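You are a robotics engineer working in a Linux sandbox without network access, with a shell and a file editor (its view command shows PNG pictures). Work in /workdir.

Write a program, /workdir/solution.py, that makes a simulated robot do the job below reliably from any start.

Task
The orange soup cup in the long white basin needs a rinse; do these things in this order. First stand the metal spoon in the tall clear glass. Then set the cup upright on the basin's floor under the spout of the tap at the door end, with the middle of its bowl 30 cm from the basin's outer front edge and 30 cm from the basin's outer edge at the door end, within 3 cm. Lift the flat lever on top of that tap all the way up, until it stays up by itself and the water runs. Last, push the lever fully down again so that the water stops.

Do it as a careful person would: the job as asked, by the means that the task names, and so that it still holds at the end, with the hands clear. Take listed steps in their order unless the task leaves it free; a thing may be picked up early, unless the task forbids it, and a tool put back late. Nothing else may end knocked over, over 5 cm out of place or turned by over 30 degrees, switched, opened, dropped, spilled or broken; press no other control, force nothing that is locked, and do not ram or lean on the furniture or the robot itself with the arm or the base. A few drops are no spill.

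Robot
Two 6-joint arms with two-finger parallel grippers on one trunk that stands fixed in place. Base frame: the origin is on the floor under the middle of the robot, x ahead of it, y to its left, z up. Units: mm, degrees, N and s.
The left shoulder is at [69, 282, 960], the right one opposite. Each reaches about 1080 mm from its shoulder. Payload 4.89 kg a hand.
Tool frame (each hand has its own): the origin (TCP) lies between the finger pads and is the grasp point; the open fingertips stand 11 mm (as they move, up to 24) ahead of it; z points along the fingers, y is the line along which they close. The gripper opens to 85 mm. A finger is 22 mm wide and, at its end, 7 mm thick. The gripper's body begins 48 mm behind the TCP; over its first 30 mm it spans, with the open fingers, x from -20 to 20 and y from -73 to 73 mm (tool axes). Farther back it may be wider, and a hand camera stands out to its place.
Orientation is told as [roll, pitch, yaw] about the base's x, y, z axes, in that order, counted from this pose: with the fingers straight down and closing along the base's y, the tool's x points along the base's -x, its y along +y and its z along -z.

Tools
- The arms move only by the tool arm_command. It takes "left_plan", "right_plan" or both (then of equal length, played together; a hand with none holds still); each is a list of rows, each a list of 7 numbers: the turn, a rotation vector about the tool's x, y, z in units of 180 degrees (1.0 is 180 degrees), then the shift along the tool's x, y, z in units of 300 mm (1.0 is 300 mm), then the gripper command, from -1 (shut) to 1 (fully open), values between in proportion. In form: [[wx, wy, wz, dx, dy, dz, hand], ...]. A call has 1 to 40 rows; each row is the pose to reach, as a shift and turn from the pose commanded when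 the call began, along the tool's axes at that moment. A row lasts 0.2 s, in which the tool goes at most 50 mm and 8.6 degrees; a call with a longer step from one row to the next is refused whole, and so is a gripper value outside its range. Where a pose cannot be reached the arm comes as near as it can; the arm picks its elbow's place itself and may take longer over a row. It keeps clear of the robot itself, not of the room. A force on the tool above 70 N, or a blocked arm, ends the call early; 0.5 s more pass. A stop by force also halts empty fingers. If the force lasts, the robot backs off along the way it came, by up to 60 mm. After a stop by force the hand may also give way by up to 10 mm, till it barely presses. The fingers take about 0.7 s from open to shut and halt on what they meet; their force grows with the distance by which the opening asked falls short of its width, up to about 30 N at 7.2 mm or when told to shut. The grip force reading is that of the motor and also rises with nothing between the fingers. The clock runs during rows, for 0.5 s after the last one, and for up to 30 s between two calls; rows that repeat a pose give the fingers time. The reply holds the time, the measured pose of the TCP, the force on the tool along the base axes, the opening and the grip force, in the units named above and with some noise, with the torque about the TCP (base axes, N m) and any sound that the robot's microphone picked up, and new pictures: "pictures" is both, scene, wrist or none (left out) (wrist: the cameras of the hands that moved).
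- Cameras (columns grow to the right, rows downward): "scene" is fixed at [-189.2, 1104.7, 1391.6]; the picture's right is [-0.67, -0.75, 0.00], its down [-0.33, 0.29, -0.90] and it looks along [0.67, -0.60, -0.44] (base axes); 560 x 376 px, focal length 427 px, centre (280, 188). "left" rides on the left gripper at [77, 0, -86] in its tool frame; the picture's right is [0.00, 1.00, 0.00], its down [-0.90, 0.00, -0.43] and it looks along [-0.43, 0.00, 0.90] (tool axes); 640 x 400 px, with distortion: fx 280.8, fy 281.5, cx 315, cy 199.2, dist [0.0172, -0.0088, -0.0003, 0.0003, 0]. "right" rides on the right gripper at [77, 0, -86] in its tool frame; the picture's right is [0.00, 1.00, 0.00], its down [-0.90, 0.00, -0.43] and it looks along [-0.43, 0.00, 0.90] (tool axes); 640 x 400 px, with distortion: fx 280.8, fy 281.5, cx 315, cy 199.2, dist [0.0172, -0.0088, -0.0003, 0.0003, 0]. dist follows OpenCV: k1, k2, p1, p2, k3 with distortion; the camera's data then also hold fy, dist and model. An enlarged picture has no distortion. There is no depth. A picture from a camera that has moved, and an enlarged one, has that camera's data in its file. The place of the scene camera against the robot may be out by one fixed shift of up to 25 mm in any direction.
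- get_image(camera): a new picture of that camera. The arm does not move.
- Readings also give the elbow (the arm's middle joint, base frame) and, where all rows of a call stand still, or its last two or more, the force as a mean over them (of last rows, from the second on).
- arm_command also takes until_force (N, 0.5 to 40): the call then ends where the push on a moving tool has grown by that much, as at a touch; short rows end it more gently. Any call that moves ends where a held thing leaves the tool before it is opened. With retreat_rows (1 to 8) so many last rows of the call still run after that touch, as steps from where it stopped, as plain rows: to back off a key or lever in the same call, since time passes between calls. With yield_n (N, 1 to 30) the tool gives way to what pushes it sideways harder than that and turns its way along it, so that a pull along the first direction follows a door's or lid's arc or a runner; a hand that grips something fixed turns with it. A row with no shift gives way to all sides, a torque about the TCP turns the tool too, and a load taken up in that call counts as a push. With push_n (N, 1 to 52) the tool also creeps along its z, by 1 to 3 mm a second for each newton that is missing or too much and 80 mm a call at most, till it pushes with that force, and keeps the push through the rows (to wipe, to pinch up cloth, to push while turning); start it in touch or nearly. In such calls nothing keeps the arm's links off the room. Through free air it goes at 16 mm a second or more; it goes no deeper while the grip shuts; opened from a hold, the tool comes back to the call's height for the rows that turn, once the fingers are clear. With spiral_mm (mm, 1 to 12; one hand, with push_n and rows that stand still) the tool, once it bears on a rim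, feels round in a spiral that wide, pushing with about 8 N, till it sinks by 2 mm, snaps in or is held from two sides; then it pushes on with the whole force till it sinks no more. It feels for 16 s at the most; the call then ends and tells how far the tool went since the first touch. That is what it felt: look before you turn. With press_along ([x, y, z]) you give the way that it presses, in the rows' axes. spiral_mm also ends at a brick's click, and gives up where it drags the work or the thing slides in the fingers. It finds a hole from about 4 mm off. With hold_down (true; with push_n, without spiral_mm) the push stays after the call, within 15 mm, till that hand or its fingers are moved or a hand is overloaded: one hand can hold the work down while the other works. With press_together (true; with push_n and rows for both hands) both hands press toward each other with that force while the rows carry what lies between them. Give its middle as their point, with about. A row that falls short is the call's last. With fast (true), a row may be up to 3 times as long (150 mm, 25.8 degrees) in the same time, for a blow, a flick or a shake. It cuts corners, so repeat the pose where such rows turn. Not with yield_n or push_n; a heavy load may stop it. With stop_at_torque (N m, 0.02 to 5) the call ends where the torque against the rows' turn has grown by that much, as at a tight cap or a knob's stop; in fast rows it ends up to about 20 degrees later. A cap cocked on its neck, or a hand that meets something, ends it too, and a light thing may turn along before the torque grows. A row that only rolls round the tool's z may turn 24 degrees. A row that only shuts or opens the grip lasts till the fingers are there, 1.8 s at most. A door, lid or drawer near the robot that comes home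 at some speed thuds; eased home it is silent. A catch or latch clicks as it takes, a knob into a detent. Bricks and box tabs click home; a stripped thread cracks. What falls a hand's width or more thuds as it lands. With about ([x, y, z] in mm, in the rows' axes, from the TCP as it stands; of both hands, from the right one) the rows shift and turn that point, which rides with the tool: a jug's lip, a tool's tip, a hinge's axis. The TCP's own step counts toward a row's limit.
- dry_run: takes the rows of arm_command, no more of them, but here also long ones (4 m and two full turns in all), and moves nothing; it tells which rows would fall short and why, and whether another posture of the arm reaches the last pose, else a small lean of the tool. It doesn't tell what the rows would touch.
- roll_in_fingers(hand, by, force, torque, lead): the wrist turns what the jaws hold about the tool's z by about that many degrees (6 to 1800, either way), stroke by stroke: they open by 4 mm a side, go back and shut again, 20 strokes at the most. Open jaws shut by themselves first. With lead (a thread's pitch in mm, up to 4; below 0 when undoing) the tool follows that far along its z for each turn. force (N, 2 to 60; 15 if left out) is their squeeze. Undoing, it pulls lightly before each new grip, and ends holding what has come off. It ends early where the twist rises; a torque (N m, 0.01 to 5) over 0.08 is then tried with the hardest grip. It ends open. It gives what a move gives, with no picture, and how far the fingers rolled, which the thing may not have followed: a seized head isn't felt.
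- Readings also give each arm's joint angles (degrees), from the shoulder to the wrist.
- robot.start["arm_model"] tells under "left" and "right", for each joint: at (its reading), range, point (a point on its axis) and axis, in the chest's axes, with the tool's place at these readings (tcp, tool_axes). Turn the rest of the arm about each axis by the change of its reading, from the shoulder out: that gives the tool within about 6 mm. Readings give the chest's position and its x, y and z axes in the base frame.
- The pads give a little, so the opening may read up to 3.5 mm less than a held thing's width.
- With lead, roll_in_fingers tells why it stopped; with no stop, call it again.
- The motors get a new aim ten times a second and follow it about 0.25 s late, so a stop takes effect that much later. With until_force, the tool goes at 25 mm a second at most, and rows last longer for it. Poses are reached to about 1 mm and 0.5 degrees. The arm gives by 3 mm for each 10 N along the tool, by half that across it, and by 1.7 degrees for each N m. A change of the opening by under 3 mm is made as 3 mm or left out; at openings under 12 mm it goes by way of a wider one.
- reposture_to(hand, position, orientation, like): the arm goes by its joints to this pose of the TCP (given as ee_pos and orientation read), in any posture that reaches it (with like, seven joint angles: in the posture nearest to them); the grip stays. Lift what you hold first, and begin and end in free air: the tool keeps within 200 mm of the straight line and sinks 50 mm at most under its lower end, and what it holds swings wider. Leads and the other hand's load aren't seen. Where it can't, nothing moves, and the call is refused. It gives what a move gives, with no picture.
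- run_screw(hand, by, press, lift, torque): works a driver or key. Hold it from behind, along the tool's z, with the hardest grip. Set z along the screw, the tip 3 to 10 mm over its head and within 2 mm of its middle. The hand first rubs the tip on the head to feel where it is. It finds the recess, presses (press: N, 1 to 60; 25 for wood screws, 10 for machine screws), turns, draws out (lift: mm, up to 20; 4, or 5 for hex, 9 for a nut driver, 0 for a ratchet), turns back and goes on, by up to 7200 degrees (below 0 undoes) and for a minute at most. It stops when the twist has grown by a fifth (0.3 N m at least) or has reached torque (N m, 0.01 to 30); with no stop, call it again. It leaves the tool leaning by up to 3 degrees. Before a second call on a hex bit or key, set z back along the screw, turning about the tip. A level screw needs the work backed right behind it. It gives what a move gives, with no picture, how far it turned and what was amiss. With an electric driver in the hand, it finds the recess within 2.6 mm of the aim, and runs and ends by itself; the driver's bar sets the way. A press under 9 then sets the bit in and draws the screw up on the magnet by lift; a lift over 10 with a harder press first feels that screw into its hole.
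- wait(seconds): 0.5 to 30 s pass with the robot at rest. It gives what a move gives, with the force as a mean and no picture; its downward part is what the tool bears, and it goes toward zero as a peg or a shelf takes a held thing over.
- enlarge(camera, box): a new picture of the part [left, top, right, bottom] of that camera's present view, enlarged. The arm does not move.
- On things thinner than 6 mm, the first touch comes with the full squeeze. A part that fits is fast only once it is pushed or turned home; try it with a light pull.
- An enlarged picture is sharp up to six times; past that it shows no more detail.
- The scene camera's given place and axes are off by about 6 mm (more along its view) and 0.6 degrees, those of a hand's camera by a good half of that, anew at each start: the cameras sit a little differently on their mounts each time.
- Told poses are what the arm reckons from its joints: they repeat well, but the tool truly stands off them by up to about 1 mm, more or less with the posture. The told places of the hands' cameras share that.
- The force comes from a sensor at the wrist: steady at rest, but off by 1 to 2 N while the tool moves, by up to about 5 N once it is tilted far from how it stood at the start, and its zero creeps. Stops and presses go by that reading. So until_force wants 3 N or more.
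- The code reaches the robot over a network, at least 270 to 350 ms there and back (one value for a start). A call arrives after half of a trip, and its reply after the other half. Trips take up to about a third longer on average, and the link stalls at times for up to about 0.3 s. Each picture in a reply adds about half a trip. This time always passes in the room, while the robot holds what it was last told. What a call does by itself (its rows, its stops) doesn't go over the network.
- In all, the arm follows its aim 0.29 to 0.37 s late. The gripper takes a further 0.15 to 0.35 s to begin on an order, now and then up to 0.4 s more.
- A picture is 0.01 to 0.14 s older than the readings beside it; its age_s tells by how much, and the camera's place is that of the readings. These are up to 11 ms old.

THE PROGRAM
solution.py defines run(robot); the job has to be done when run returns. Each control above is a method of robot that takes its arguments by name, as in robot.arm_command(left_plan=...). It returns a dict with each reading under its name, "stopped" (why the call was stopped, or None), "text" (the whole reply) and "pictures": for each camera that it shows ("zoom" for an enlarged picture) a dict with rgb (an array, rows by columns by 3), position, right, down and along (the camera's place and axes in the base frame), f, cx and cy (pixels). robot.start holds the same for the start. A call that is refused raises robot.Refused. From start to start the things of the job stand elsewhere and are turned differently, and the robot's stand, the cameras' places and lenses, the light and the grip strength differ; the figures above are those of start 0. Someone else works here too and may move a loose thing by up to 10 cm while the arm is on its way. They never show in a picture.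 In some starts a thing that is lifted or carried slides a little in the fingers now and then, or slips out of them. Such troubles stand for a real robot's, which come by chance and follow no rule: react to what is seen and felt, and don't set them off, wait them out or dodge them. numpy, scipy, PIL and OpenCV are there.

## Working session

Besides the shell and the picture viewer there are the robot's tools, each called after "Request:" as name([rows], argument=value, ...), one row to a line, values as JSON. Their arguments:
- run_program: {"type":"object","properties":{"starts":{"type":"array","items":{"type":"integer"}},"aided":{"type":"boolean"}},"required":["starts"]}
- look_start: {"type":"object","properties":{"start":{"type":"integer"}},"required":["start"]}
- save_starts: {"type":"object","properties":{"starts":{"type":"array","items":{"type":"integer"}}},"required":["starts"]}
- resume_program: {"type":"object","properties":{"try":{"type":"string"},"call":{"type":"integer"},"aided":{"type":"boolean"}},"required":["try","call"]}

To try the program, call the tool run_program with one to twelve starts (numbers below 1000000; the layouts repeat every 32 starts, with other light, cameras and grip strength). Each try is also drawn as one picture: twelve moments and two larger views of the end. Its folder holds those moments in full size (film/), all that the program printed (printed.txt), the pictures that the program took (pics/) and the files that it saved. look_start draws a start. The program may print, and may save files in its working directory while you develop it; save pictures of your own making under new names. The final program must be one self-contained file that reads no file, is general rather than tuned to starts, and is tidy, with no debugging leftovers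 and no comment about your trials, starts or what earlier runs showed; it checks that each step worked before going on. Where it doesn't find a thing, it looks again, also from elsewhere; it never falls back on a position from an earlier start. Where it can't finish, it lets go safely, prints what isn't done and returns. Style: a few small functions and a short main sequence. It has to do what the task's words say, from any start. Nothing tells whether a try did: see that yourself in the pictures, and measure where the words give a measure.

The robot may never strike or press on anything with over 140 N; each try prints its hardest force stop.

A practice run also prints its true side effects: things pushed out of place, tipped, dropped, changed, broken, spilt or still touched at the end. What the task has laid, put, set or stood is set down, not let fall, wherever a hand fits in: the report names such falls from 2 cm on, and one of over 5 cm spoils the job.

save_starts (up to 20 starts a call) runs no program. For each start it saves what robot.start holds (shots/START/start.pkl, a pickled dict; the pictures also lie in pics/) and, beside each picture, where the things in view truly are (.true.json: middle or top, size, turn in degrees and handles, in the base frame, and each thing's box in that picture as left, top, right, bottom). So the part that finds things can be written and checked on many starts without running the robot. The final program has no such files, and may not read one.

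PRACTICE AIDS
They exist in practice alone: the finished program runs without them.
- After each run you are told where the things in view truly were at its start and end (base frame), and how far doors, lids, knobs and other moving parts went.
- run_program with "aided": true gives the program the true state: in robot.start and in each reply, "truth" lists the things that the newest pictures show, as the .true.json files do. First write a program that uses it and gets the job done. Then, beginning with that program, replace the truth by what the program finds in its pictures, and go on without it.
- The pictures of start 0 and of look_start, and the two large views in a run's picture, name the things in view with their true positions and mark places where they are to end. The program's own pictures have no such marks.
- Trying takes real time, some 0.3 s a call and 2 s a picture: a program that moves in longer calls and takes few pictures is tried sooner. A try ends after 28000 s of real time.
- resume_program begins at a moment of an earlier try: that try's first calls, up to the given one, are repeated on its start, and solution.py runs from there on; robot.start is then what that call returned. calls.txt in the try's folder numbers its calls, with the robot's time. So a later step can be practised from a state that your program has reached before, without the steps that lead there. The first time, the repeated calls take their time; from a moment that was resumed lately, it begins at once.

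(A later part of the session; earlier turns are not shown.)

```bash
cd /workdir; cat dev/motion.py
```

```text
"""Stand the spoon in the glass, set the cup under the tap, then open and shut the tap.

The left arm does the work with its hand camera. Places are in the basin's frame (mm): the origin lies on
the floor under the outer front corner at the door end, x points to the wall and y along the basin.
"""
from collections import namedtuple
from itertools import permutations

import cv2
import numpy as np
from scipy.spatial.transform import Rotation

X, Y, Z = np.eye(3)
DOWN = np.diag([-1.0, 1.0, -1.0])
FAR = 3000

# The room and the things in it.
RIM_Z, FLOOR_Z = 778, 698
CUP_RADIUS, CUP_TOP = 58.5, 772
GOAL = np.array([300.0, 300.0, CUP_TOP])
OPEN_PLACES = np.array([[190.0, 160.0, CUP_TOP], [200.0, 400.0, CUP_TOP]])
GLASS_TOP = 968
GLASS_SHAPE = [825, 850, 880, 910, 940, 962], [31, 33, 36, 37.8, 37.8, 37]
SPOON_LENGTH = 157
SPOON_SHAPE = [0, 126, 130, 136, 143, 150, 156], [3.7, 1.7, 6, 10, 11.3, 10, 6]
PIVOT_Z, LEVER_TRAVEL = 967, 28
TAP = np.array([
    [[292, 286, 880], [380, 324, 922]],       # spout
    [[380, 286, 895], [460, 324, 932]],
    [[437, 282, RIM_Z], [483, 328, 990]],     # body
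    [[372, 257, 972], [408, 298, 984]],       # lever
    [[398, 266, 972], [428, 306, 984]],
    [[418, 274, 967], [450, 320, 984]],
])
FIXTURES = np.vstack([TAP, [
    [[515, -FAR, 0], [FAR, FAR, FAR]],        # wall
    [[370, -FAR, 1208], [FAR, FAR, FAR]],     # shelf
    [[315, -FAR, 0], [FAR, -85, FAR]],        # door
    [[252, -300, 1030], [FAR, -115, 1095]],   # door handle
    [[-FAR, 0, 0], [65, FAR, RIM_Z]],         # basin, front wall
    [[0, 0, 0], [FAR, 55, RIM_Z]],            # basin, end wall
    [[400, 0, 0], [FAR, FAR, RIM_Z]],         # basin, ledge
    [[420, 475, 0], [FAR, FAR, 1040]],        # bottles
]])

# The left arm: its first axis in the base frame, and balls round hand and fingers in tool axes.
SHOULDER = np.array([60.0, 420.0, 960.0])
HAND = np.array([[0, 0, z, 41] for z in (-130, -165, -200, -235, -265)]
                + [[0, y * side, z, r] for side in (-1, 1) for y, z, r in [(54, -66, 19), (18, -82, 28)]]
                + [[84, 0, -103, 21], [55, 0, -118, 12], [-44, 0, -96, 21], [-44, 0, -118, 21]], float)
FINGER = [(4, 8, 10), (7, -10, 12), (22, -30, 14)]

Pose = namedtuple("Pose", "point axes")
Grip = namedtuple("Grip", "end angle roll")
Lever = namedtuple("Lever", "x y yaw lift")


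class Trouble(Exception):
    """A step did not work."""


# Geometry

def unit(v):
    return v / np.maximum(np.linalg.norm(v, axis=-1, keepdims=True), 1e-9)


def heading(yaw, rise=0):
    a, b = np.broadcast_arrays(np.radians(yaw), np.radians(rise))
    return np.stack([np.cos(a) * np.cos(b), np.sin(a) * np.cos(b), np.sin(b)], -1)


def bearing(v):
    return np.degrees(np.arctan2(v[..., 1], v[..., 0]))


def rise(v):
    return np.degrees(np.arcsin(unit(v)[..., 2]))


def turn(axis, degrees):
    return Rotation.from_rotvec(np.radians(degrees) * axis).as_matrix()


def grid(*axes):
    return np.stack(np.meshgrid(*axes, indexing="ij"), -1).reshape(-1, len(axes))


def pose_at(point, yaw, lean=0.0):
    """A pose with the fingers swung from straight down toward the heading yaw."""
    return Pose(np.asarray(point, float), turn(Z, yaw) @ turn(Y, -lean) @ DOWN)


def shifted(pose, shift):
    return Pose(pose.point + shift, pose.axes)


def backed(pose, distance):
    return shifted(pose, -distance * pose.axes[:, 2])


def swing_and_spin(axes):
    """Split tool axes into a tilt and a spin, the spin within the wrist's range."""
    swing = unit(np.cross(-Z, axes[:, 2])) * (90 + rise(axes[:, 2]))
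    return np.append(swing, (bearing(-turn(swing, -1) @ axes[:, 0]) + 228) % 360 - 228)


def path(poses, step):
    """The poses, with others between them at most step apart."""
    rows = [poses[0]]
    for start, goal in zip(poses, poses[1:]):
        a, b = swing_and_spin(start.axes), swing_and_spin(goal.axes)
        turned = np.linalg.norm(b[:3] - a[:3]) + abs(b[3] - a[3])
        count = int(max(np.linalg.norm(goal.point - start.point) / step, turned / min(8, step / 3))) + 1
        for share in np.arange(1, count + 1) / count:
            c = a + share * (b - a)
            rows.append(Pose(start.point + share * (goal.point - start.point), turn(c[:3], 1) @ turn(Z, c[3]) @ DOWN))
    return rows


def ways_out(pose):
    """Lists of poses that lead from a pose toward the free air over the basin."""
    back, up, front = backed(pose, 100), shifted(pose, 40 * Z), shifted(pose, [-100, 0, 10])
    free = [Pose(np.clip(back.point, [150, 130, 1010], far), pose.axes) for far in ([230, 330, 1060], [160, 200, 1060])]
    return [[], [back], [up]] + [[first, second] for first in (back, up, front) for second in free]


# The arm

class Arm:
    """One arm, with what it holds and the upright things (posts) that it has to keep clear of."""

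    def __init__(self, robot, side):
        self.robot, self.side = robot, side
        self.origin, self.frame = np.zeros(3), np.eye(3)
        self.opening, self.spoon, self.lever, self.posts = 85, None, None, {}
        self.read(robot.start)
        place, axes = self.camera(robot.start["pictures"][side])
        self.mount = Pose((place - self.pose.point) @ self.pose.axes, self.pose.axes.T @ axes)
        self.mount_error = np.zeros(3)

    def read(self, reply):
        self.reply = reply
        angles = Rotation.from_euler("xyz", reply[self.side + "_orientation"], degrees=True)
        self.pose = Pose((reply[self.side + "_ee_pos"] - self.origin) @ self.frame, self.frame.T @ angles.as_matrix() @ DOWN)
        self.gap = reply[self.side + "_finger_gap"]
        if not self.holds():
            self.spoon = None

    def move_frame(self, x, y, yaw):
        self.origin, self.frame = self.origin + self.frame @ [x, y, 0], self.frame @ turn(Z, yaw)
        self.read(self.reply)

    def holds(self):
        return self.opening == 0 and self.gap > 3

    def send(self, poses, **options):
        point, axes = self.pose
        rows = [[*Rotation.from_matrix(axes.T @ pose.axes).as_rotvec() / np.pi,
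                 *(pose.point - point) @ axes / 300, self.opening / 42.5 - 1] for pose in poses]
        self.read(self.robot.arm_command(**{self.side + "_plan": np.array(rows).tolist()}, **options))
        return self.reply["stopped"]

    def move(self, *poses, step=45, **options):
        """Go straight through the poses. With until_force, True tells that a touch ended the move."""
        rows = path([self.pose, *poses], step)[1:]
        for part in np.array_split(np.arange(len(rows)), len(rows) // (40 if options else 22) + 1):
            stopped = self.send([rows[i] for i in part], **options)
            if stopped and "as much as was asked" in stopped:
                return True
            goal = rows[part[-1]]
            if stopped or np.linalg.norm(self.pose.point - goal.point) > 9 or abs(self.pose.axes - goal.axes).max() > 0.08:
                raise Trouble(stopped or "the arm fell short of its pose")
        return False

    def go(self, goal, step=45):
        """Go to a pose by the shortest way that keeps clear of the room."""
        room = self.clearance([goal])
        needed = min(15, self.clearance([self.pose]) - 2, room - 2)
        ways = [[self.pose, *out, *back[::-1], goal] for out in ways_out(self.pose) for back in ways_out(goal)]
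        for way in sorted(ways, key=lambda way: len(path(way, step))):
            if room > 0 and self.clearance(way) >= needed:
                return self.move(*way[1:], step=step)
        raise Trouble("there is no free way for the hand")

    def grip(self, opening):
        self.opening = opening
        self.send([self.pose])

    def camera(self, picture):
        axes = np.transpose([picture[name] for name in ("right", "down", "along")])
        return (picture["position"] - self.origin) @ self.frame, self.frame.T @ axes

    def look(self, pose=None):
        if pose:
            self.go(pose)
        picture = self.robot.get_image(camera=self.side)["pictures"][self.side]
        place, axes = self.camera(picture)
        tool_axes = axes @ self.mount.axes.T
        return View(picture, place + tool_axes @ self.mount_error, axes, Pose(place - tool_axes @ self.mount.point, tool_axes))

    def clearance(self, poses, ignore=()):
        """Least distance on a way from hand, wrist and spoon to fixtures and posts, or to the wrist's own limits."""
        points, axes = map(np.array, zip(*path(poses, 25)))
        wrist = points - 242 * axes[:, :, 2]
        reach = (wrist - (SHOULDER - self.origin) @ self.frame)[:, :2]
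        aside = heading(bearing(reach) + np.degrees(np.arcsin(134 / np.maximum(np.hypot(*reach.T), 134))) + 90)
        bend_left = np.interp(self.opening, [12, 40, 85], [0.955, 0.91, 0.81]) - abs((aside * axes[:, :, 2]).sum(1)).max()
        spin_left = 158 - max(abs(swing_and_spin(pose.axes)[3] + 48) for pose in poses)
        hand = [HAND] + [[0, side * (max(self.opening, 7) / 2 + y), z, r] for side in (-1, 1) for y, z, r in FINGER]
        if self.spoon and "spoon" not in ignore:
            hand += [[*self.spoon.end + along * in_tool(self.spoon.angle), 8] for along in range(30, SPOON_LENGTH, 20)]
        hand = np.vstack(hand)
        knuckle = wrist + 100 * unit(np.cross(aside, axes[:, :, 2]))
        balls = np.concatenate([points[:, None] + hand[:, :3] @ axes.transpose(0, 2, 1),
                                knuckle[:, None] + np.array([[0], [50], [100], [147]]) * aside[:, None]], 1)
        outside = np.maximum(FIXTURES[:, 0] - balls[:, :, None], balls[:, :, None] - FIXTURES[:, 1])
        gaps = np.linalg.norm(np.maximum(outside, 0), axis=3).min(2)
        for top, radius in [post for name, post in self.posts.items() if name not in ignore]:
            beside = np.linalg.norm((balls - top)[..., :2], axis=2) - radius
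            gaps = np.minimum(gaps, np.hypot(np.maximum(beside, 0), np.maximum(balls[..., 2] - top[2], 0)))
        return min((gaps - np.append(hand[:, 3], [44] * 4)).min(), 1000 * bend_left, 3 * spin_left)

    def choose(self, plans, enough, ignore=()):
        """Of (way, ...) plans, the first that has enough room, or else the one with the most."""
        best, most = None, 1
        for plan in plans:
            room = self.clearance(plan[0], ignore)
            if room >= enough:
                return plan
            if room > most:
                best, most = plan, room
        if best is None:
            raise Trouble("there is no room for the hand")
        return best
```

```bash
cd /workdir; cat dev/vision.py
```

```text
# Finding things in pictures. Each fit gives its result and how well that matches, from about 0 to 1.

BRIGHT, GREEN, ORANGE = np.array([[1 / 3, 1 / 3, 1 / 3], [-0.6, 1, -0.4], [1, 0, -1]])


class View:
    """A picture in logarithmic colour, with the place and axes of its camera and the pose of the hand."""

    def __init__(self, picture, place, axes, hand):
        self.rgb, self.place, self.axes, self.hand = picture["rgb"], place, axes, hand
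        self.focus = np.array([picture["f"], picture.get("fy", picture["f"])])
        self.centre = np.array([picture["cx"], picture["cy"]]) - 0.5
        self.dist = picture.get("dist", [0, 0])
        self.colour = np.log(cv2.GaussianBlur(self.rgb.astype(np.float32), (0, 0), 0.7) + 12)

    def bend(self, flat):
        square = np.minimum(flat[..., :1] ** 2 + flat[..., 1:] ** 2, 3)
        return 1 + square * (self.dist[0] + square * self.dist[1])

    def pixels(self, points):
        local = (points - self.place) @ self.axes
        flat = local[..., :2] / np.maximum(local[..., 2:], 5)
        return flat * self.bend(flat) * self.focus + self.centre

    def hide(self, points):
        """Blank what lies behind the hull of these points."""
        cv2.fillConvexPoly(self.colour, cv2.convexHull(self.pixels(points).astype(np.int32)), [np.nan] * 3)

    def sample(self, points):
        """The colours at these points; NaN where they are out of sight."""
        pixels = self.pixels(points).astype(np.float32).reshape(-1, points.shape[-2], 2)
        return cv2.remap(self.colour, pixels, None, cv2.INTER_LINEAR, borderValue=[np.nan] * 3).reshape(points.shape)

    def step(self, points, across):
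        """The change of colour from one side of these points to the other."""
        return self.sample(points + across) - self.sample(points - across)

    def edge(self, points, across):
        """How clear an edge of any colours is at each point, from 0 to 1."""
        return np.nan_to_num(np.tanh(np.linalg.norm(self.step(points, across), axis=-1) / 0.6))

    def bar(self, points, direction, half_width, blur):
        """How clearly a bar stands out from both its sides at each point, from 0 to 1."""
        across = unit(np.cross(direction, points - self.place))
        return np.minimum(*[self.edge(points + side * half_width * across, blur * across) for side in (-1, 1)])

    def lines(self):
        """For each straight edge in sight, the rays to its two ends."""
        found = [cv2.createLineSegmentDetector().detect(self.rgb[..., k].copy())[0] for k in (0, 2)]
        ends = np.vstack([np.zeros((0, 1, 4))] + [ends for ends in found if ends is not None]).reshape(-1, 2, 2)
        columns, rows = ends.mean(1).astype(int).T
        wanted = (np.linalg.norm(ends[:, 0] - ends[:, 1], axis=1) > 11) & np.isfinite(self.colour[rows, columns, 0])
        flat = (ends[wanted] - self.centre) / self.focus
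        return unit(np.insert(flat / self.bend(flat), 2, 1, -1) @ self.axes.T)


def agreement(values, scale):
    """Mean of the values, each saturating at about the scale; what is out of sight adds nothing."""
    return np.nan_to_num(np.tanh(values / scale)).mean(-1)


def best_fit(score, guesses, steps, blur, tries=3):
    """Climb from the best guesses, in ever smaller steps and with ever sharper edges."""
    values = np.concatenate([score(part, blur) for part in np.array_split(guesses, len(guesses) // 2000 + 1)])
    around, fits = grid(*[[0, -1, 1]] * len(steps)) * steps, []
    for guess in guesses[np.argsort(-values)[:tries]]:
        for shrink in np.geomspace(1, 0.07, 12):
            values = score(guess + shrink * around, blur * max(shrink, 0.35))
            guess = guess + shrink * around[values.argmax()]
        fits.append((guess, values.max()))
    return max(fits, key=lambda fit: fit[1])


def fit_basin(view, xs, ys, yaws):
    """The basin's corner as (x, y, yaw), from its two white outer edges."""
    along = np.linspace(15, 330, 30)[:, None]

    def score(guesses, blur):
        corner, total = guesses[:, None] * [1, 1, 0] + RIM_Z * Z, 0
        a, b = heading(guesses[:, 2:]), heading(guesses[:, 2:] + 90)
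        for edge, inward in (a, b), (b, a):
            inside, outside = (np.exp(view.sample(corner + along * edge + side * inward) @ BRIGHT) for side in (2 + blur, 2 - blur))
            total += agreement(inside - outside, 200) / 2
        return total

    return best_fit(score, grid(xs, ys, yaws), [4, 4, 1], 6, 5)


def fit_mount(view):
    """How far the camera sits off its told place, in tool axes, from the open fingertips against white."""
    edges = [((11, 43.5, 10.5), (11, 49, 10.5), Z), ((9, 43, 10.5), (-7, 43, 10.5), -Y),
             ((-11, 43, 5), (-11, 43, -12), -Y), ((11, 50, 9), (11, 50, 4), Y)]
    points = np.vstack([np.linspace(a, b, 8) * [1, side, 1] for a, b, _ in edges for side in (-1, 1)])
    outward = np.vstack([[way * [1, side, 1]] * 8 for _, _, way in edges for side in (-1, 1)])
    point, axes = view.hand

    def score(shifts, blur):
        return agreement(view.step(point + (points - shifts[:, None]) @ axes.T, blur * outward @ axes.T) @ BRIGHT, 1)

    return best_fit(score, grid(*[np.arange(-12, 13, 1.5)] * 3), [1, 1, 1], 1.6)


def fit_cup(views):
    """The middle of the upright cup's rim, which is orange against the basin and bright against its bowl."""
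    ring = heading(np.arange(0, 360, 8))

    def score(guesses, blur):
        middle = guesses[:, None]
        return np.mean([agreement(view.step(middle + CUP_RADIUS * ring, -blur * ring) @ ORANGE, 0.8)
                        + agreement(view.step(middle + (CUP_RADIUS - 5) * ring, blur * ring) @ BRIGHT, 0.8) for view in views], 0) / 2

    return best_fit(score, grid(np.arange(110, 370, 4), np.arange(100, 520, 4), [CUP_TOP]), [2, 2, 0], 4.5)


def cup_handle(views, cup):
    """The top of the cup's handle: the most orange place round the cup."""
    ring = heading(np.arange(0, 360, 4))
    points = cup - 8 * Z + ring[:, None] * np.arange(72, 94, 3)[:, None]
    return cup + 80 * ring[sum(agreement(view.sample(points) @ ORANGE, 1) for view in views).argmax()]


def fit_glass(views, near=None):
    """The middle of the glass's mouth. The glass has dark edges and tints the wall green."""
    heights = np.linspace(830, 962, 45)
    radii = np.interp(heights, *GLASS_SHAPE)[:, None]

    def score(guesses, blur):
        foot, total = guesses[:, None] * [1, 1, 0], 0
        for view in views:
            sight = (view.place - foot) * [1, 1, 0]
            toward = np.minimum(radii / np.linalg.norm(sight, axis=2, keepdims=True), 1)
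            for side in (-1, 1):
                outward = toward * unit(sight) + side * np.sqrt(1 - toward ** 2) * np.cross(Z, unit(sight))
                edge = foot + heights[:, None] * Z + radii * outward
                total += agreement(view.step(edge[:, 20:], blur * outward[:, 20:]) @ BRIGHT, 0.2)
                total += agreement(view.step(edge - 2 * outward, -(3 + blur) * outward) @ GREEN, 0.05)
        return total / len(views) / 4

    ledge = grid(np.arange(425, 495, 3), np.arange(15, 248, 3), [GLASS_TOP])
    return best_fit(score, ledge if near is None else near[None], [2, 2, 0], 3.5)


def spoon_score(views, end, direction, blur):
    """How well spoons with these handle ends and directions match: a grey bar that ends there."""
    along = np.r_[-11:0:3, 2:60:4, 63:126:7, 131:156:5]
    points = end[:, None] + along[:, None] * direction[:, None]
    half_width, total = np.interp(along, *SPOON_SHAPE)[:, None], 0
    for view in views:
        grey = np.interp(np.nan_to_num(view.sample(points) @ ORANGE), [0.35, 0.7], [1, 0])
        bar = view.bar(points, direction[:, None], half_width, blur) * np.where(along < 60, grey, 1)
        total += (bar * np.sign(along)).mean(1) + 0.08 * view.edge(end[:, None], blur * direction[:, None])[:, 0]
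    return total / len(views)


def lines_in_space(views):
    """The ends of the straight edges that two of the pictures agree on."""
    lines = []
    for (a, a_rays), (b, b_rays) in permutations([(view.place, view.lines()) for view in views], 2):
        normals = np.cross(b_rays[:, 0], b_rays[:, 1])
        depths = normals @ (b - a) / (a_rays @ normals.T + 1e-12)
        ends = (a + depths[..., None] * a_rays[:, :, None]).transpose(0, 2, 1, 3)
        sides = np.cross(normals[:, None], b_rays) @ (ends.mean(2) - b)[..., None]
        lines.append(ends[sides[..., 0, 0] * sides[..., 1, 0] < 0])
    return np.vstack(lines)


def fit_spoon(views):
    """The handle end and the direction of the spoon, wherever it rests in the basin."""
    def parts(guesses):
        direction = heading(guesses[..., 3], guesses[..., 4])
        return guesses[..., :3] - 30 * direction, direction

    def score(guesses, blur):
        return spoon_score(views, *parts(guesses), blur) * np.interp(abs(guesses[:, 4]), [48, 65], [1, 0.3])

    lines = lines_in_space(views)
    end, other = np.vstack([lines, lines[:, ::-1]]).transpose(1, 0, 2)
    direction = unit(other - end)
    both = np.hstack([end, end + SPOON_LENGTH * direction])
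    inside = ((both > [40, 30, FLOOR_Z - 15] * 2) & (both < [430, 600, 835, 430, 600, 790])).all(1)
    if not inside.any():
        return None, 0
    guesses = np.column_stack([end + 30 * direction, bearing(direction), rise(direction)])[inside]
    fit, quality = best_fit(score, guesses, [2.5, 2.5, 2.5, 2, 2], 3, 10)
    return parts(fit), quality


def fit_standing_spoon(views, glass):
    """The best match of a spoon that stands in the glass."""
    def score(guesses, blur):
        end, tip = glass + np.insert(guesses[:, :2], 2, -18, 1), glass + np.insert(guesses[:, 2:], 2, -174, 1)
        inside = (np.hypot(*guesses.T[:2]) < 37) & (np.hypot(*guesses.T[2:]) < 20)
        return inside * spoon_score(views, end, unit(tip - end), blur)

    return best_fit(score, grid(*[np.arange(-36, 37, 4)] * 2, *[np.arange(-16, 17, 8)] * 2), [2, 2, 4, 4], 3)


def in_tool(angle):
    """The direction, in tool axes, of a spoon held at this angle to the fingers."""
    return heading(0, 90 - angle)


def fit_held_spoon(view, grip):
    """The grip on a spoon that may have slid and turned in the fingers, from its bowl and its end."""
    point, axes = view.hand
    across, along = heading(np.linspace(-20, 200, 16))[:, :2, None].transpose(1, 0, 2)

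    def end_of(slide, angle):
        return grip.end + 15 * in_tool(grip.angle) + (slide[..., None] - 15) * in_tool(grip.angle + angle)

    def score(guesses, blur):
        slide, angle, aside = guesses.T[..., None]
        end, back = point + end_of(slide, angle) @ axes.T, -in_tool(grip.angle + angle) @ axes.T
        bowl = end + (15.5 * along - 142) * back + (11.7 * across + aside[..., None]) * axes[:, 1]
        return (view.edge(bowl, blur * (along * back + across * axes[:, 1])).mean(1)
                + 0.3 * view.edge(end, blur * back)[:, 0] - 0.006 * abs(guesses[:, :2]).sum(1))

    guesses = grid(np.arange(-6, 24), np.arange(-15, 16, 0.5), np.arange(-4, 5))
    (slide, angle, _), quality = best_fit(score, guesses, [0.7, 0.4, 0.7], 1.8)
    return Grip(end_of(slide, angle), grip.angle + angle, grip.roll), quality


def on_lever(lever, reach, height, aside=0):
    """A point so far along the lever from its pivot, above the pivot and to the side."""
    x, y, yaw, lift = lever
    pivot = np.stack(np.broadcast_arrays(x, y, PIVOT_Z), -1)
    return pivot + reach * heading(yaw + 180, lift) + height * heading(yaw + 180, lift + 90) + aside * heading(yaw + 90)


def fit_lever(views):
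    """The pivot, swivel and lift of the flat lever on the tap, from the edges of its free end."""
    edges = [([97, h, -15], [97, h, 15]) for h in (8, 14)] + [([50, 14, w], [94, 14, w]) for w in (-17, 17)]
    marks = np.vstack([np.linspace(a, b, 8) for a, b in edges]).T[..., None]

    def levers(guesses):
        x, y, yaw, lift = guesses.T
        pivot = TAP[2].mean(0) + 12 * heading(yaw)
        return np.array([pivot[..., 0] + x, pivot[..., 1] + y, yaw, np.clip(lift, 0, LEVER_TRAVEL)])

    def score(guesses, blur):
        points = on_lever(levers(guesses)[..., None], *marks)
        direction = np.repeat(points[:, 1::8] - points[:, ::8], 8, 1)
        edges = [view.edge(points, blur * unit(np.cross(direction, points - view.place))) for view in views]
        return np.mean(edges, (0, 2)) - 0.006 * np.hypot(*guesses.T[:2])

    guesses = grid([-4, 0, 4], [-4, 0, 4], np.arange(-45, 46, 1.5), np.linspace(0, LEVER_TRAVEL, 20))
    fit, quality = best_fit(score, guesses, [1.5, 1.5, 1, 1], 3, 5)
    return Lever(*levers(fit)), quality


def fit_stream(view):
    """Water under the spout: a pale upright bar against the cup's bowl."""
    heights = np.arange(780, 860, 4)[:, None] * Z

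    def score(guesses, blur):
        points = (guesses * [1, 1, 0])[:, None] + heights
        across = (guesses[:, 2, None, None] + blur) * unit(np.cross(Z, points - view.place))
        middle = view.sample(points)
        return agreement(np.minimum(*[(view.sample(points + side * across) - middle) @ ORANGE for side in (-1, 1)]), 0.3)

    return best_fit(score, grid(GOAL[0] + np.arange(-10, 17, 2), GOAL[1] + np.arange(-14, 15), [2, 4]), [1, 1, 0], 1.5)
```

```bash
cd /workdir; cat dev/steps.py
```

```text
# Looking

FLOOR_VIEWS = [pose_at([200, 280, 1000], 0, 3), pose_at([200, 100, 1000], 0, 3), pose_at([290, 200, 1000], -90)]
CUP_VIEWS = [pose_at([270, 220, 1000], 0)]
GLASS_VIEWS = [pose_at([290, 50, 1025], 18, 48), pose_at([290, 195, 1025], -10, 48)]
TAP_VIEWS = [pose_at([300, 260, 1040], 22, 20), pose_at([330, 270, 1050], -180, -22)]
ELSEWHERE = np.array([[0, 0, 0], [-25, 45, 15], [-35, -20, 30]])


def masked(arm, view):
    """The view with the fingers, the spoon in them and the tap blanked out."""
    inner, tip = arm.gap / 2 - 1, np.interp(arm.gap, [0, 50, 85], [25, 23, 13])
    finger = np.vstack([grid([-13, 13], [inner, inner + 15], [-20, tip]), grid([-13, 22], [inner + 16, 65], [-50])])
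    shapes = [finger, finger * [1, -1, 1]]
    if arm.spoon:
        shapes += [arm.spoon.end + grid(along, [-half, half]) @ [in_tool(arm.spoon.angle), Y]
                   for along, half in (([0, 130], 5), ([122, 180], 14))]
    for shape in shapes:
        view.hide(view.hand.point + shape @ view.hand.axes.T)
    for box in TAP:
        view.hide(grid(*box.T))
    return view


def search(arm, name, poses, fit, least, mask=True):
    """Look for a thing from these poses, and again from elsewhere if it is not clear."""
    for shift in ELSEWHERE:
        views = []
        for pose in poses:
            arm.go(shifted(pose, shift))
            if arm.opening < 85 and not arm.spoon:
                arm.grip(85)
            views.append(masked(arm, arm.look()) if mask else arm.look())
        found, quality = fit(views)
        if quality > least:
            return found, views
    raise Trouble(f"the {name} was not found")


def find_cup(arm):
    cup, views = search(arm, "cup", CUP_VIEWS, fit_cup, 0.25)
    arm.posts.update(cup=(cup, CUP_RADIUS + 1), handle=(cup_handle(views, cup) - 4 * Z, 16))
    return cup


def find_glass(arm):
    glass, _ = search(arm, "glass", GLASS_VIEWS, fit_glass, 0.14)
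    arm.posts["glass"] = glass, 38
    return glass


def check_glass(arm, view, glass):
    """Make sure that the glass still stands where it was found."""
    views = [masked(arm, view)]
    (_, here), (best, anywhere) = fit_glass(views, glass), fit_glass(views)
    if here < 0.05 or (anywhere > here + 0.15 and np.linalg.norm(best - glass) > 12):
        raise Trouble("the glass is not where it was")


def find_lever(arm):
    lever, _ = search(arm, "lever", TAP_VIEWS, fit_lever, 0.5, mask=False)
    arm.posts["lever"] = on_lever(lever._replace(lift=LEVER_TRAVEL), 85, 18), 20
    return lever


def water_runs(arm):
    return fit_stream(arm.look(TAP_VIEWS[0]))[1] > 0.18


def find_basin(arm):
    """Clear the right arm away, find the basin's corner and take it as the frame, and true the camera."""
    for hand, goal in (Arm(arm.robot, "right"), pose_at([400, -330, 1290], 0)), (arm, pose_at([380, 0, 1120], -90)):
        hand.move(Pose(np.minimum(hand.pose.point, [400, FAR, FAR]), hand.pose.axes), goal)
    for shift in ELSEWHERE:
        arm.move(shifted(goal, shift))
        corner, quality = fit_basin(arm.look(), np.arange(80, 340, 6), np.arange(-320, -20, 6), np.arange(-12, 13, 2))
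        if quality > 0.25:
            break
    else:
        raise Trouble("the basin was not found")
    arm.move_frame(*corner)
    arm.mount_error, view = search(arm, "fingertips", [pose_at([130, 200, 950], 0, -10)], lambda views: fit_mount(*views), 0.35, mask=False)
    corner, quality = fit_basin(arm.look(), np.arange(-15, 16, 3), np.arange(-15, 16, 3), np.arange(-2, 3))
    if quality > 0.25:
        arm.move_frame(*corner)
    return True


# The spoon

def holding(grip, end, direction):
    """The hand's pose that holds a spoon of this end and direction in this grip."""
    axes = turn(direction, grip.roll) @ pose_at(end, bearing(-direction), grip.angle - rise(direction) - 90).axes
    return Pose(end - axes @ grip.end, axes)


def leans(end):
    return end[2] > FLOOR_Z + 25


def spoon_plans(end, direction):
    """Ways to take the spoon, best first, each with its grip: slantwise if it leans, from above if it lies."""
    for roll in (0, 12, -12, 24, -24, 36, -36):
        grips = [Grip([2.5, 0, 15.5] - 12 * in_tool(45), 45, roll)] if leans(end) else [
            Grip(17 * Z - 8 * in_tool(sign * angle), sign * angle, roll + flip)
            for angle in rise(direction) + [90, 75, 105] for sign, flip in ((1, 0), (-1, 180))]
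        for grip in grips:
            pose = holding(grip, end, direction)
            yield [backed(pose, 40), pose, shifted(pose, 90 * Z)], grip


def close_views(arm, way, end, direction):
    """Views of the spoon's handle from both sides of the way to it, and from its start."""
    axes = way[0].axes
    for side in (1, -1):
        places = [end + along * direction - axes @ [30, side * aside, back]
                  for along in (60, 0, -40) for aside in (45, 30, 10) for back in (140, 170)]
        yield masked(arm, arm.look(arm.choose([([Pose(place, axes)],) for place in places], 15)[0][0]))
    yield masked(arm, arm.look(way[0]))


def make_room(arm, cup, end):
    """Carry the cup into the open: clear of a lying spoon, or turned so that a leaning one can be reached."""
    side = bearing(end - cup) % 360
    arm.posts["spoon"] = end, 12
    try:
        if leans(end):
            carry_cup(arm, cup, OPEN_PLACES[0], 185 - side if 90 < side < 185 else 0)
        else:
            carry_cup(arm, cup, max(OPEN_PLACES, key=lambda place: np.linalg.norm(place - end)))
    finally:
        del arm.posts["spoon"]


def take_spoon(arm):
    """Take the spoon by the end of its handle. One that lies flat is leant in the cup, to be taken anew."""
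    cup = find_cup(arm)
    first, _ = search(arm, "spoon", FLOOR_VIEWS, fit_spoon, 0.2)
    arm.grip(30 if leans(first[0]) else 20)
    try:
        views = list(close_views(arm, arm.choose(spoon_plans(*first), 6)[0], *first))
    except Trouble:
        make_room(arm, cup, first[0])
        raise
    spoon, quality = fit_spoon(views)
    if quality < 0.3 or np.linalg.norm(spoon[0] - first[0]) > 30:
        raise Trouble("the spoon is not where it was")
    (before, at, lifted), grip = arm.choose(spoon_plans(*spoon), 6)
    arm.go(before)
    try:
        arm.move(at, step=5, until_force=4)
        if np.linalg.norm(arm.pose.point - at.point) > (8 if leans(spoon[0]) else 16):
            raise Trouble("the fingers met something on the way to the spoon")
        arm.grip(0)
        arm.move(lifted if arm.holds() else arm.pose, step=18)
        if not arm.holds():
            raise Trouble("the fingers did not keep hold of the spoon")
        arm.spoon = grip
    finally:
        if not arm.spoon:
            arm.grip(20)
            arm.move(backed(arm.pose, 30), step=18)
    if not leans(spoon[0]):
        lean_spoon_in_cup(arm)


def lean_spoon_in_cup(arm):
    cup, _ = arm.posts["cup"]
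    poses = [holding(arm.spoon._replace(roll=180 * (arm.spoon.angle < 0)), cup + 87 * heading(side) + 35 * Z, -heading(side, 37))
             for side in (250, 220, 280, 190, 160, 310, 130, 100)]
    way, = arm.choose([([shifted(pose, 100 * Z), pose],) for pose in poses], 8, ignore=["spoon"])
    arm.go(way[0], step=30)
    arm.move(shifted(way[1], 25 * Z), step=18)
    arm.move(way[1], step=5, until_force=3)
    arm.grip(20)
    arm.move(backed(arm.pose, 30), step=18)


def entry(glass, grip, yaw, bias):
    """Poses that take the spoon into the glass, slanted at first for the shelf above, and one that takes the hand out."""
    way = []
    deepest = min(SPOON_LENGTH + grip.end @ in_tool(grip.angle) - 1, 170)
    for depth in np.linspace(-25, deepest, 10):
        slant = np.interp(depth, [0, 40, 90, deepest], [32, 30, 17, 0])
        toward = np.interp(depth, [0, 120], [min(yaw, 15), yaw])
        ahead = max(depth, 0) * np.tan(np.radians(slant)) / 2 + np.interp(depth, [90, deepest], [-bias, 5])
        tip, axes = pose_at(glass + ahead * heading(toward) - depth * Z, toward, slant + grip.angle)
        way.append(Pose(tip - axes @ (grip.end + SPOON_LENGTH * in_tool(grip.angle)), axes))
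    return way + [pose_at(way[-1].point + 35 * Z - 8 * heading(yaw), yaw, grip.angle + 12)]


def lower_spoon(arm, glass):
    """Lower the spoon into the glass and let it go just over the bottom."""
    arm.go(pose_at([glass[0] - 190, np.clip(glass[1] - 15, 110, 200), GLASS_TOP + 92], 5, 65), step=30)
    view = arm.look()
    if not arm.spoon:
        raise Trouble("the spoon slipped out")
    grip, quality = fit_held_spoon(view, arm.spoon)
    if quality < 0.4:
        lean_spoon_in_cup(arm)
        raise Trouble("the spoon does not sit well in the fingers")
    arm.spoon = grip
    check_glass(arm, view, glass)
    plans = [(entry(glass - aside * Y, grip, yaw, bias),) for aside in (0, 6) for yaw in (0, 10, -10, 20, 30, 40, 50, 60) for bias in (0, 8)]
    *way, out = arm.choose(plans, 16, ignore=["spoon", "glass"])[0]
    way.insert(0, shifted(way[0], -70 * heading(bearing(way[0].axes[:, 2]))))
    arm.go(way[0], step=30)
    try:
        for part in way[1:7], way[7:]:
            arm.move(*part, step=14)
            check_glass(arm, arm.look(), glass)
    except Trouble:
        nearest = np.argmin([np.linalg.norm(pose.point - arm.pose.point) for pose in way])
        arm.move(*way[nearest::-1], step=14)
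        if arm.spoon:
            raise
    else:
        arm.grip(12)
        arm.move(out, step=12)


def stand_spoon(arm):
    glass = find_glass(arm)
    if not arm.spoon:
        take_spoon(arm)
    if arm.spoon:
        lower_spoon(arm, glass)
        return search(arm, "spoon in the glass", GLASS_VIEWS, lambda views: fit_standing_spoon(views, glass), 0.23)


# The cup

def cup_plans(cup, goal, spin):
    """Ways to take the cup by its wall and carry it low to a goal, turning it by spin, best first."""
    for side in (180, 195, 165, 210, 150, 225, 135, 240, 120, 270, 90):
        for lean in (25, 15, 35):
            for yaw in (side - 90, side + 90):
                way = [backed(pose_at(middle + (CUP_RADIUS - 2.5) * heading(side + turned), yaw + turned, lean), -2)
                       for middle, turned in zip(np.linspace(cup, goal, 5), np.linspace(0, spin, 5))]
                yield [backed(way[0], 70), way[0], *[shifted(pose, 12 * Z) for pose in way], backed(way[-1], 70)],


def carry_cup(arm, cup, goal, spin=0):
    arm.grip(40)
    (before, at, lifted, *along, _), = arm.choose(cup_plans(cup, goal, spin), 12, ignore=["cup"])
    again, quality = fit_cup([masked(arm, arm.look(before))])
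    if quality < 0.12 or np.linalg.norm(again - cup) > 10:
        raise Trouble("the cup is not where it was")
    try:
        arm.move(backed(at, 35), step=20)
        if arm.move(at, step=5, until_force=6):
            raise Trouble("the fingers met something on the way to the cup")
        arm.grip(0)
        if not arm.holds():
            raise Trouble("the fingers missed the cup")
        arm.move(lifted, step=4)
        arm.move(*along, step=5, until_force=10)
    finally:
        if arm.holds():
            arm.move(shifted(arm.pose, -20 * Z), step=3, until_force=5)
        arm.grip(30)
        arm.move(backed(arm.pose, 70), step=20)
        arm.posts["cup"] = cup + (arm.pose.point - before.point) * [1, 1, 0], CUP_RADIUS + 1
        del arm.posts["handle"]


def place_cup(arm):
    carry_cup(arm, find_cup(arm), GOAL)
    return np.linalg.norm(find_cup(arm) - GOAL) < 14


# The tap

def work_lever(arm, lever, up):
    """Push the lever's end through its whole travel with the shut fingertips. True if it was felt to reach its stop."""
    lean, face, sign = (78, 8, 1) if up else (50, 16, -1)
    axes = pose_at(Z, lever.yaw, lean).axes
    fingertip = axes @ [-11 * sign, 0, 23.5]

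    def at(lift, reach=82, off=0):
        return Pose(on_lever(lever._replace(lift=lift), reach, face - sign * off) - fingertip, axes)

    def lift_reached():
        offset = arm.pose.point + fingertip - on_lever(lever, 0, 0)
        return rise(offset) - np.degrees(np.arcsin(face / np.linalg.norm(offset)))

    lift, stop = (0, LEVER_TRAVEL)[::sign]
    arm.grip(0)
    arm.go(at(lift, 130, 10))
    if arm.move(at(lift, 82, 10), step=5, until_force=8):
        arm.move(at(lift, 130, 10), step=15)
        raise Trouble("the fingers met something on the way to the lever")
    try:
        for force in (15, 40):
            arm.move(*map(at, np.linspace(lift, stop + 14 * sign, 9)), step=3, until_force=force)
            lift = lift_reached()
            if (stop - lift) * sign < 1.5:
                break
    finally:
        arm.move(at(lift_reached(), 90, 12), at(lift_reached(), 130, 12), step=20)
    return abs(stop - lift) < 2.5


def clear_of_glass(arm, lever):
    """Where the corner of the lever's foot would come down on the glass's rim, first ease the lever aside."""
    glass, radius = arm.posts["glass"]
    if np.linalg.norm(on_lever(lever._replace(lift=0), 35, 0, -23) - glass) > radius + 6:
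        return lever
    axes = pose_at(Z, lever.yaw, 50).axes
    way = [backed(Pose(on_lever(lever, reach, 11, aside), axes), 14) for reach, aside in [(125, -40), (85, -40), (85, -23)]]
    arm.grip(0)
    arm.go(way[0])
    arm.move(*way[1:], step=5, until_force=10)
    arm.move(*way[1::-1], step=15)
    return find_lever(arm)


def open_tap(arm):
    arm.lever = find_lever(arm)._replace(lift=LEVER_TRAVEL)
    return work_lever(arm, arm.lever, up=True) and water_runs(arm)


def shut_tap(arm):
    lever, arm.lever = arm.lever or find_lever(arm), None
    return work_lever(arm, clear_of_glass(arm, lever), up=False) and not water_runs(arm)


# The job

def persist(step, arm, tries):
    """Repeat a step until it sees its work done."""
    for _ in range(tries):
        try:
            if step(arm):
                return True
        except (Trouble, arm.robot.Refused) as trouble:
            print(f"{step.__name__}: {trouble}")
    return False


def let_go(arm):
    if arm.spoon:
        lean_spoon_in_cup(arm)
    return True


def run(robot):
    arm = Arm(robot, "left")
    steps = [(find_basin, 1, "find the basin"), (stand_spoon, 9, "stand the spoon in the glass"),
             (place_cup, 6, "set the cup under the spout"), (open_tap, 4, "lift the lever"), (shut_tap, 3, "push the lever down")]
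    for done, (step, tries, _) in enumerate(steps):
        if not persist(step, arm, tries):
            persist(shut_tap if step is open_tap else let_go, arm, 2)
            print("Not done:", ", ".join(name for _, _, name in steps[done:]))
            return
    print("Done: the spoon stands in the glass, the cup is rinsed and the tap is shut.")
```

```bash
cd /workdir; ls; ls runs 2>/dev/null | tail -15; cat dev/sumrun.py; cat dev/rec.py; d=$(ls -d */020_start1006 2>/dev/null); echo $d; ls $d; cut -c1-220 $d/printed.txt | head -120
```

```text
dev
mont.py
pics
runs
shots
solution.py
start0
tab.py
019_start4
019_start5
019_start6
020_start1000
020_start1001
020_start1002
020_start1003
020_start1004
020_start1005
020_start1006
020_start1007
020_start1008
020_start1009
020_start1010
020_start1011
import sys,glob,re
for d in sorted(glob.glob(f'/workdir/runs/{sys.argv[1]}_start*')):
    L=open(d+'/log.txt').read().split('\n')
    q={}
    for l in L:
        m=re.match(r'  = fit_(\w+) \[(.*)\]',l)
        if m: q.setdefault(m[1],[]).append(m[2].split(', ')[-1])
    press=[l[l.index("['"):][:70] for l in L if 'leant' in l or 'thud' in l or 'sound' in l or 'struck' in l]
    print(d.split('/')[-1],[l.strip()[:75] for l in L if l and not l.startswith(('  ','Done'))],press[:3],'DONE' if any(l.startswith('Done') for l in L) else 'NOT DONE')
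    if len(sys.argv)>2: print('    ',' | '.join(k+' '+' '.join(v) for k,v in q.items()))

# ---- development recorder
import pickle, contextlib, traceback
class Rec:
    def __init__(s, robot):
        s._r=robot; s.start=robot.start; s.Refused=robot.Refused; s.pics=[]; s.T={}; s.last=robot.start; s.label=''; s.up(robot.start)
    def up(s,r):
        s.seen={t['name']:t for t in r.get('truth',[])}
        for n,t in s.seen.items():
            if n in ('tall glass','soup cup') and n in s.T and np.linalg.norm(np.subtract(t['centre'],s.T[n]['centre']))>2.5: print('   ## moved',n,s.T[n]['centre'],'->',t['centre'],t['yaw'],t['tilt'])
        if 'spoon' in s.T and 'spoon' in s.seen and np.linalg.norm(np.subtract(s.seen['spoon']['centre'],s.T['spoon']['centre']))>2.5 and s.last['left_finger_gap']>9: print('   ## spoon',{k:v for k,v in s.seen['spoon'].items() if k in('centre','yaw','tilt','foot_top_z')})
        s.T.update(s.seen)
    def __getattr__(s,name):
        def call(**kw):
            r=getattr(s._r,name)(**kw); s.up(r)
            if 'left_ee_pos' in r:
                s.last=r
                print('  .',name[:3],r['t'],r['left_ee_pos'],r['left_orientation'],'F',r['left_wrist_force'],'gap',r['left_finger_gap'],'elb',r['left_elbow'][0],r['right_elbow'][0],(r['stopped'] or '')[:90],[l for l in r['text'].split('\n') if not l.startswith(('left_','right','t:','chest','stopped','pictures','left joints'))] or '')
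            for c,p in r.get('pictures',{}).items():
                q=dict(p); q['png']=cv2.imencode('.png',q.pop('rgb'))[1].tobytes()
                s.pics.append(dict(cam=c,pic=q,label=s.label,truth=dict(s.T),seen=list(s.seen),reading={k:v for k,v in s.last.items() if k.startswith(('left_','right_','t')) and k not in('text','truth')}))
                print('  # pic',len(s.pics)-1,s.label)
            return r
        return call
def _wrap(name):
    f=globals()[name]
    def g(*a,**k):
        import time
        t=time.process_time(); out=f(*a,**k)
        def flat(v): return [x for u in v for x in flat(u)] if isinstance(v,(tuple,list,np.ndarray)) else [None if v is None else round(float(v),2)]
        print('  =',name,flat(out),'cpu',round(time.process_time()-t,1))
        return out
    globals()[name]=g
for _n in [n for n in list(globals()) if n.startswith('fit_')]+['work_lever']: _wrap(_n)
_run=run
def run(robot):
    rec=Rec(robot)
    with open('log.txt','w') as f, contextlib.redirect_stdout(f):
        try: _run(rec)
        except Exception: traceback.print_exc(file=f); raise
        finally: pickle.dump(rec.pics,open('rec.pkl','wb'))
runs/020_start1006
calls.txt
film
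film.png
log.txt
pics
printed.txt
rec.pkl
solution.py
```

```bash
cd /workdir; cut -c1-200 runs/020_start1006/log.txt | sed -n 28,95p; echo; grep -n "fit_glass\|glass" runs/020_start1000/log.txt
```

```text
  # pic 9 
  . arm 38.5 [559.0, -72.5, 900.5] [-0.1, 8.6, -109.1] F [-0.6, 0.0, -0.1] gap 30.4 elb 255.1 -68.1  
  # pic 10 
  . arm 40.3 [515.7, -56.9, 849.8] [0.1, 8.6, -108.6] F [0.3, -0.5, 0.4] gap 30.4 elb 244.0 -68.1  
  # pic 11 
  = fit_spoon [286.56, 114.3, 797.71, 0.27, 0.79, -0.55, 0.59] cpu 1.1
  . arm 43.0 [517.5, -60.2, 846.2] [0.2, 11.0, -109.0] F [-0.3, 0.2, 0.4] gap 30.4 elb 248.0 -68.1  
  . arm 45.7 [518.5, -52.6, 805.0] [0.0, 11.8, -108.6] F [-0.1, -1.0, -0.2] gap 30.4 elb 261.8 -68.1  
  . arm 47.5 [518.4, -52.5, 805.0] [0.0, 11.8, -108.6] F [-0.2, -0.8, -0.1] gap 6.9 elb 261.8 -68.1  
  . arm 49.0 [518.9, -52.4, 866.8] [0.1, 11.7, -108.6] F [-0.5, -0.9, -0.4] gap 0.0 elb 240.0 -68.1 stopped in row 5 (left hand): the held thing left the tool; the commanded pose is now the  
  . arm 50.7 [518.8, -52.4, 866.9] [0.0, 11.8, -108.6] F [0.2, -0.3, -0.5] gap 20.1 elb 240.0 -68.1  
  . arm 52.0 [517.8, -58.1, 896.7] [0.1, 11.7, -108.6] F [-0.5, -0.1, -1.1] gap 20.1 elb 230.9 -68.1  
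stand_spoon: stopped in row 5 (left hand): the held thing left the tool; the commanded pose is now the measured one
  . arm 55.2 [518.7, -89.8, 960.1] [26.7, -7.8, -47.0] F [-0.3, 0.0, 0.6] gap 20.1 elb 196.1 -68.1  
  . arm 58.3 [520.5, -121.0, 1024.4] [-0.2, -48.1, 17.6] F [-0.3, -0.5, 0.6] gap 20.1 elb 179.9 -68.1  
  . arm 60.4 [520.6, -120.9, 1025.3] [-0.1, -48.1, 17.5] F [-0.4, -0.6, 0.6] gap 84.8 elb 180.1 -68.1  
  # pic 12 
  . arm 63.3 [520.4, 23.9, 1025.0] [0.4, -48.0, -10.5] F [0.0, -0.5, 0.8] gap 84.8 elb 120.9 -68.1  
  # pic 13 
  = fit_glass [454.99, 89.04, 968.0, 0.56] cpu 0.2
  . arm 66.5 [502.0, 48.8, 999.9] [-0.4, -0.2, -0.3] F [-0.2, -0.3, 0.4] gap 84.8 elb 139.0 -68.1  
  # pic 14 
  = fit_cup [312.08, 199.44, 772.0, 0.45] cpu 0.1
  . arm 68.6 [431.9, 109.5, 1000.2] [-0.1, -3.0, -0.2] F [0.1, -0.9, 0.2] gap 84.8 elb 50.1 -68.1  
  # pic 15 
  . arm 71.1 [431.4, -71.1, 999.2] [0.2, -2.9, -0.3] F [-0.7, 0.0, 0.5] gap 84.8 elb 148.9 -68.1  
  # pic 16 
  . arm 74.9 [520.5, 29.5, 1000.0] [-0.4, 0.0, -89.9] F [0.2, -1.0, 0.2] gap 84.8 elb 162.0 -68.1  
  # pic 17 
  = fit_spoon [283.54, 110.46, 809.75, 0.25, 0.74, -0.62, 0.43] cpu 1.1
  . arm 78.6 [520.5, 29.4, 1000.0] [-0.3, 0.1, -89.8] F [0.2, -1.1, 0.2] gap 30.4 elb 162.0 -68.1  
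  . arm 80.3 [473.1, -44.7, 907.7] [0.1, 6.6, -108.7] F [-0.2, -0.3, 0.0] gap 30.4 elb 197.1 -68.1  
  # pic 18 
  . arm 82.2 [557.7, -74.2, 908.4] [0.2, 6.2, -109.0] F [-0.6, -0.4, 0.0] gap 30.4 elb 250.9 -68.1  
  # pic 19 
  . arm 84.0 [514.8, -59.9, 857.2] [0.2, 6.2, -108.5] F [-0.3, -0.5, 0.2] gap 30.4 elb 241.1 -68.1  
  # pic 20 
  = fit_spoon [284.39, 111.78, 808.22, 0.26, 0.73, -0.63, 0.59] cpu 1.2
  . arm 86.9 [515.4, -57.5, 855.9] [-0.2, 5.8, -109.6] F [-0.4, -0.1, 0.6] gap 30.4 elb 241.9 -68.1  
  . arm 89.7 [517.5, -54.9, 815.7] [-0.2, 5.8, -109.6] F [-0.2, -1.0, 0.5] gap 30.4 elb 258.1 -68.1  
  . arm 91.4 [517.5, -54.9, 815.9] [-0.2, 5.8, -109.6] F [-0.1, -0.9, 0.3] gap 6.9 elb 258.1 -68.1  
  . arm 93.3 [516.7, -54.2, 905.3] [-0.1, 5.7, -109.6] F [-0.2, -0.2, -0.3] gap 6.9 elb 224.0 -68.1  
  . arm 96.7 [505.5, -57.4, 986.1] [31.2, -17.6, -54.7] F [0.2, -1.0, 0.4] gap 6.9 elb 159.9 -68.1  
  . arm 99.9 [496.8, -60.8, 1060.4] [0.6, -64.8, 4.1] F [-0.6, -0.9, 1.3] gap 7.3 elb 159.0 -68.1  
  # pic 21 
  = fit_held_spoon [-5.0, 0.0, 7.93, 44.81, 0.0, 0.71] cpu 0.1
  = fit_glass [455.4, 89.04, 968.0, 0.28] cpu 0.0
  = fit_glass [466.0, 87.29, 968.0, 0.28] cpu 0.1
  . arm 102.1 [523.0, -81.6, 1122.9] [-0.4, -76.9, 0.3] F [-0.4, -0.9, 1.7] gap 7.3 elb 178.0 -68.1  
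  . arm 106.2 [636.6, -83.4, 1037.7] [-0.2, -65.3, 0.0] F [-0.7, -0.7, 1.3] gap 7.3 elb 238.9 -68.1  
  # pic 22 
  = fit_glass [457.05, 89.5, 968.0, 0.46] cpu 0.0
  = fit_glass [456.94, 89.52, 968.0, 0.46] cpu 0.1
  . arm 109.3 [681.6, -82.9, 968.5] [0.2, -44.7, -0.4] F [0.2, -0.5, 1.9] gap 7.3 elb 263.0 -68.1  
  # pic 23 
  = fit_glass [455.35, 90.07, 968.0, 0.49] cpu 0.0
  = fit_glass [455.34, 90.0, 968.0, 0.49] cpu 0.1
  . arm 111.4 [681.8, -82.8, 968.7] [0.2, -44.7, -0.4] F [0.4, -0.6, 1.8] gap 11.9 elb 263.0 -68.1  
  . arm 113.1 [673.8, -81.6, 1003.6] [-0.4, -56.9, -0.2] F [0.3, -1.1, 0.9] gap 11.9 elb 256.9 -68.1  
  . arm 115.0 [520.0, -122.2, 1025.0] [0.3, -48.2, 17.9] F [-0.4, -0.6, 0.9] gap 11.9 elb 181.0 -68.1  
  . arm 117.1 [521.0, -122.7, 1025.1] [0.1, -48.1, 18.0] F [-0.6, -0.7, 0.9] gap 85.1 elb 181.0 -68.1  
  # pic 24 
  . arm 120.0 [521.0, 23.6, 1025.7] [0.0, -48.0, -10.6] F [0.2, -0.9, 1.3] gap 85.1 elb 120.1 -68.1  
  # pic 25 
  = fit_standing_spoon [34.26, -2.27, -12.66, 0.0, 0.46] cpu 0.3
  . arm 123.5 [501.8, 50.2, 999.2] [-0.2, 0.2, 0.1] F [-0.3, -0.7, 0.1] gap 85.1 elb 138.9 -68.1  
  # pic 26 
  = fit_cup [312.15, 199.84, 772.0, 0.45] cpu 0.1

15:  = fit_glass [452.91, 240.45, 968.0, 0.19] cpu 0.1
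42:  = fit_glass [452.91, 240.45, 968.0, 0.0] cpu 0.0
43:  = fit_glass [440.11, 214.23, 968.0, 0.13] cpu 0.1
44:stand_spoon: the glass is not where it was
49:  = fit_glass [452.56, 240.34, 968.0, 0.2] cpu 0.1
53:  = fit_glass [453.22, 239.49, 968.0, 0.11] cpu 0.0
54:  = fit_glass [425.39, 211.12, 968.0, 0.12] cpu 0.1
59:  = fit_glass [457.98, 243.52, 968.0, 0.17] cpu 0.0
60:  = fit_glass [471.03, 249.36, 968.0, 0.19] cpu 0.1
63:  = fit_glass [449.43, 242.51, 968.0, 0.11] cpu 0.0
64:  = fit_glass [424.77, 219.33, 968.0, 0.15] cpu 0.1
129:Done: the spoon stands in the glass, the cup is rinsed and the tap is shut.
```

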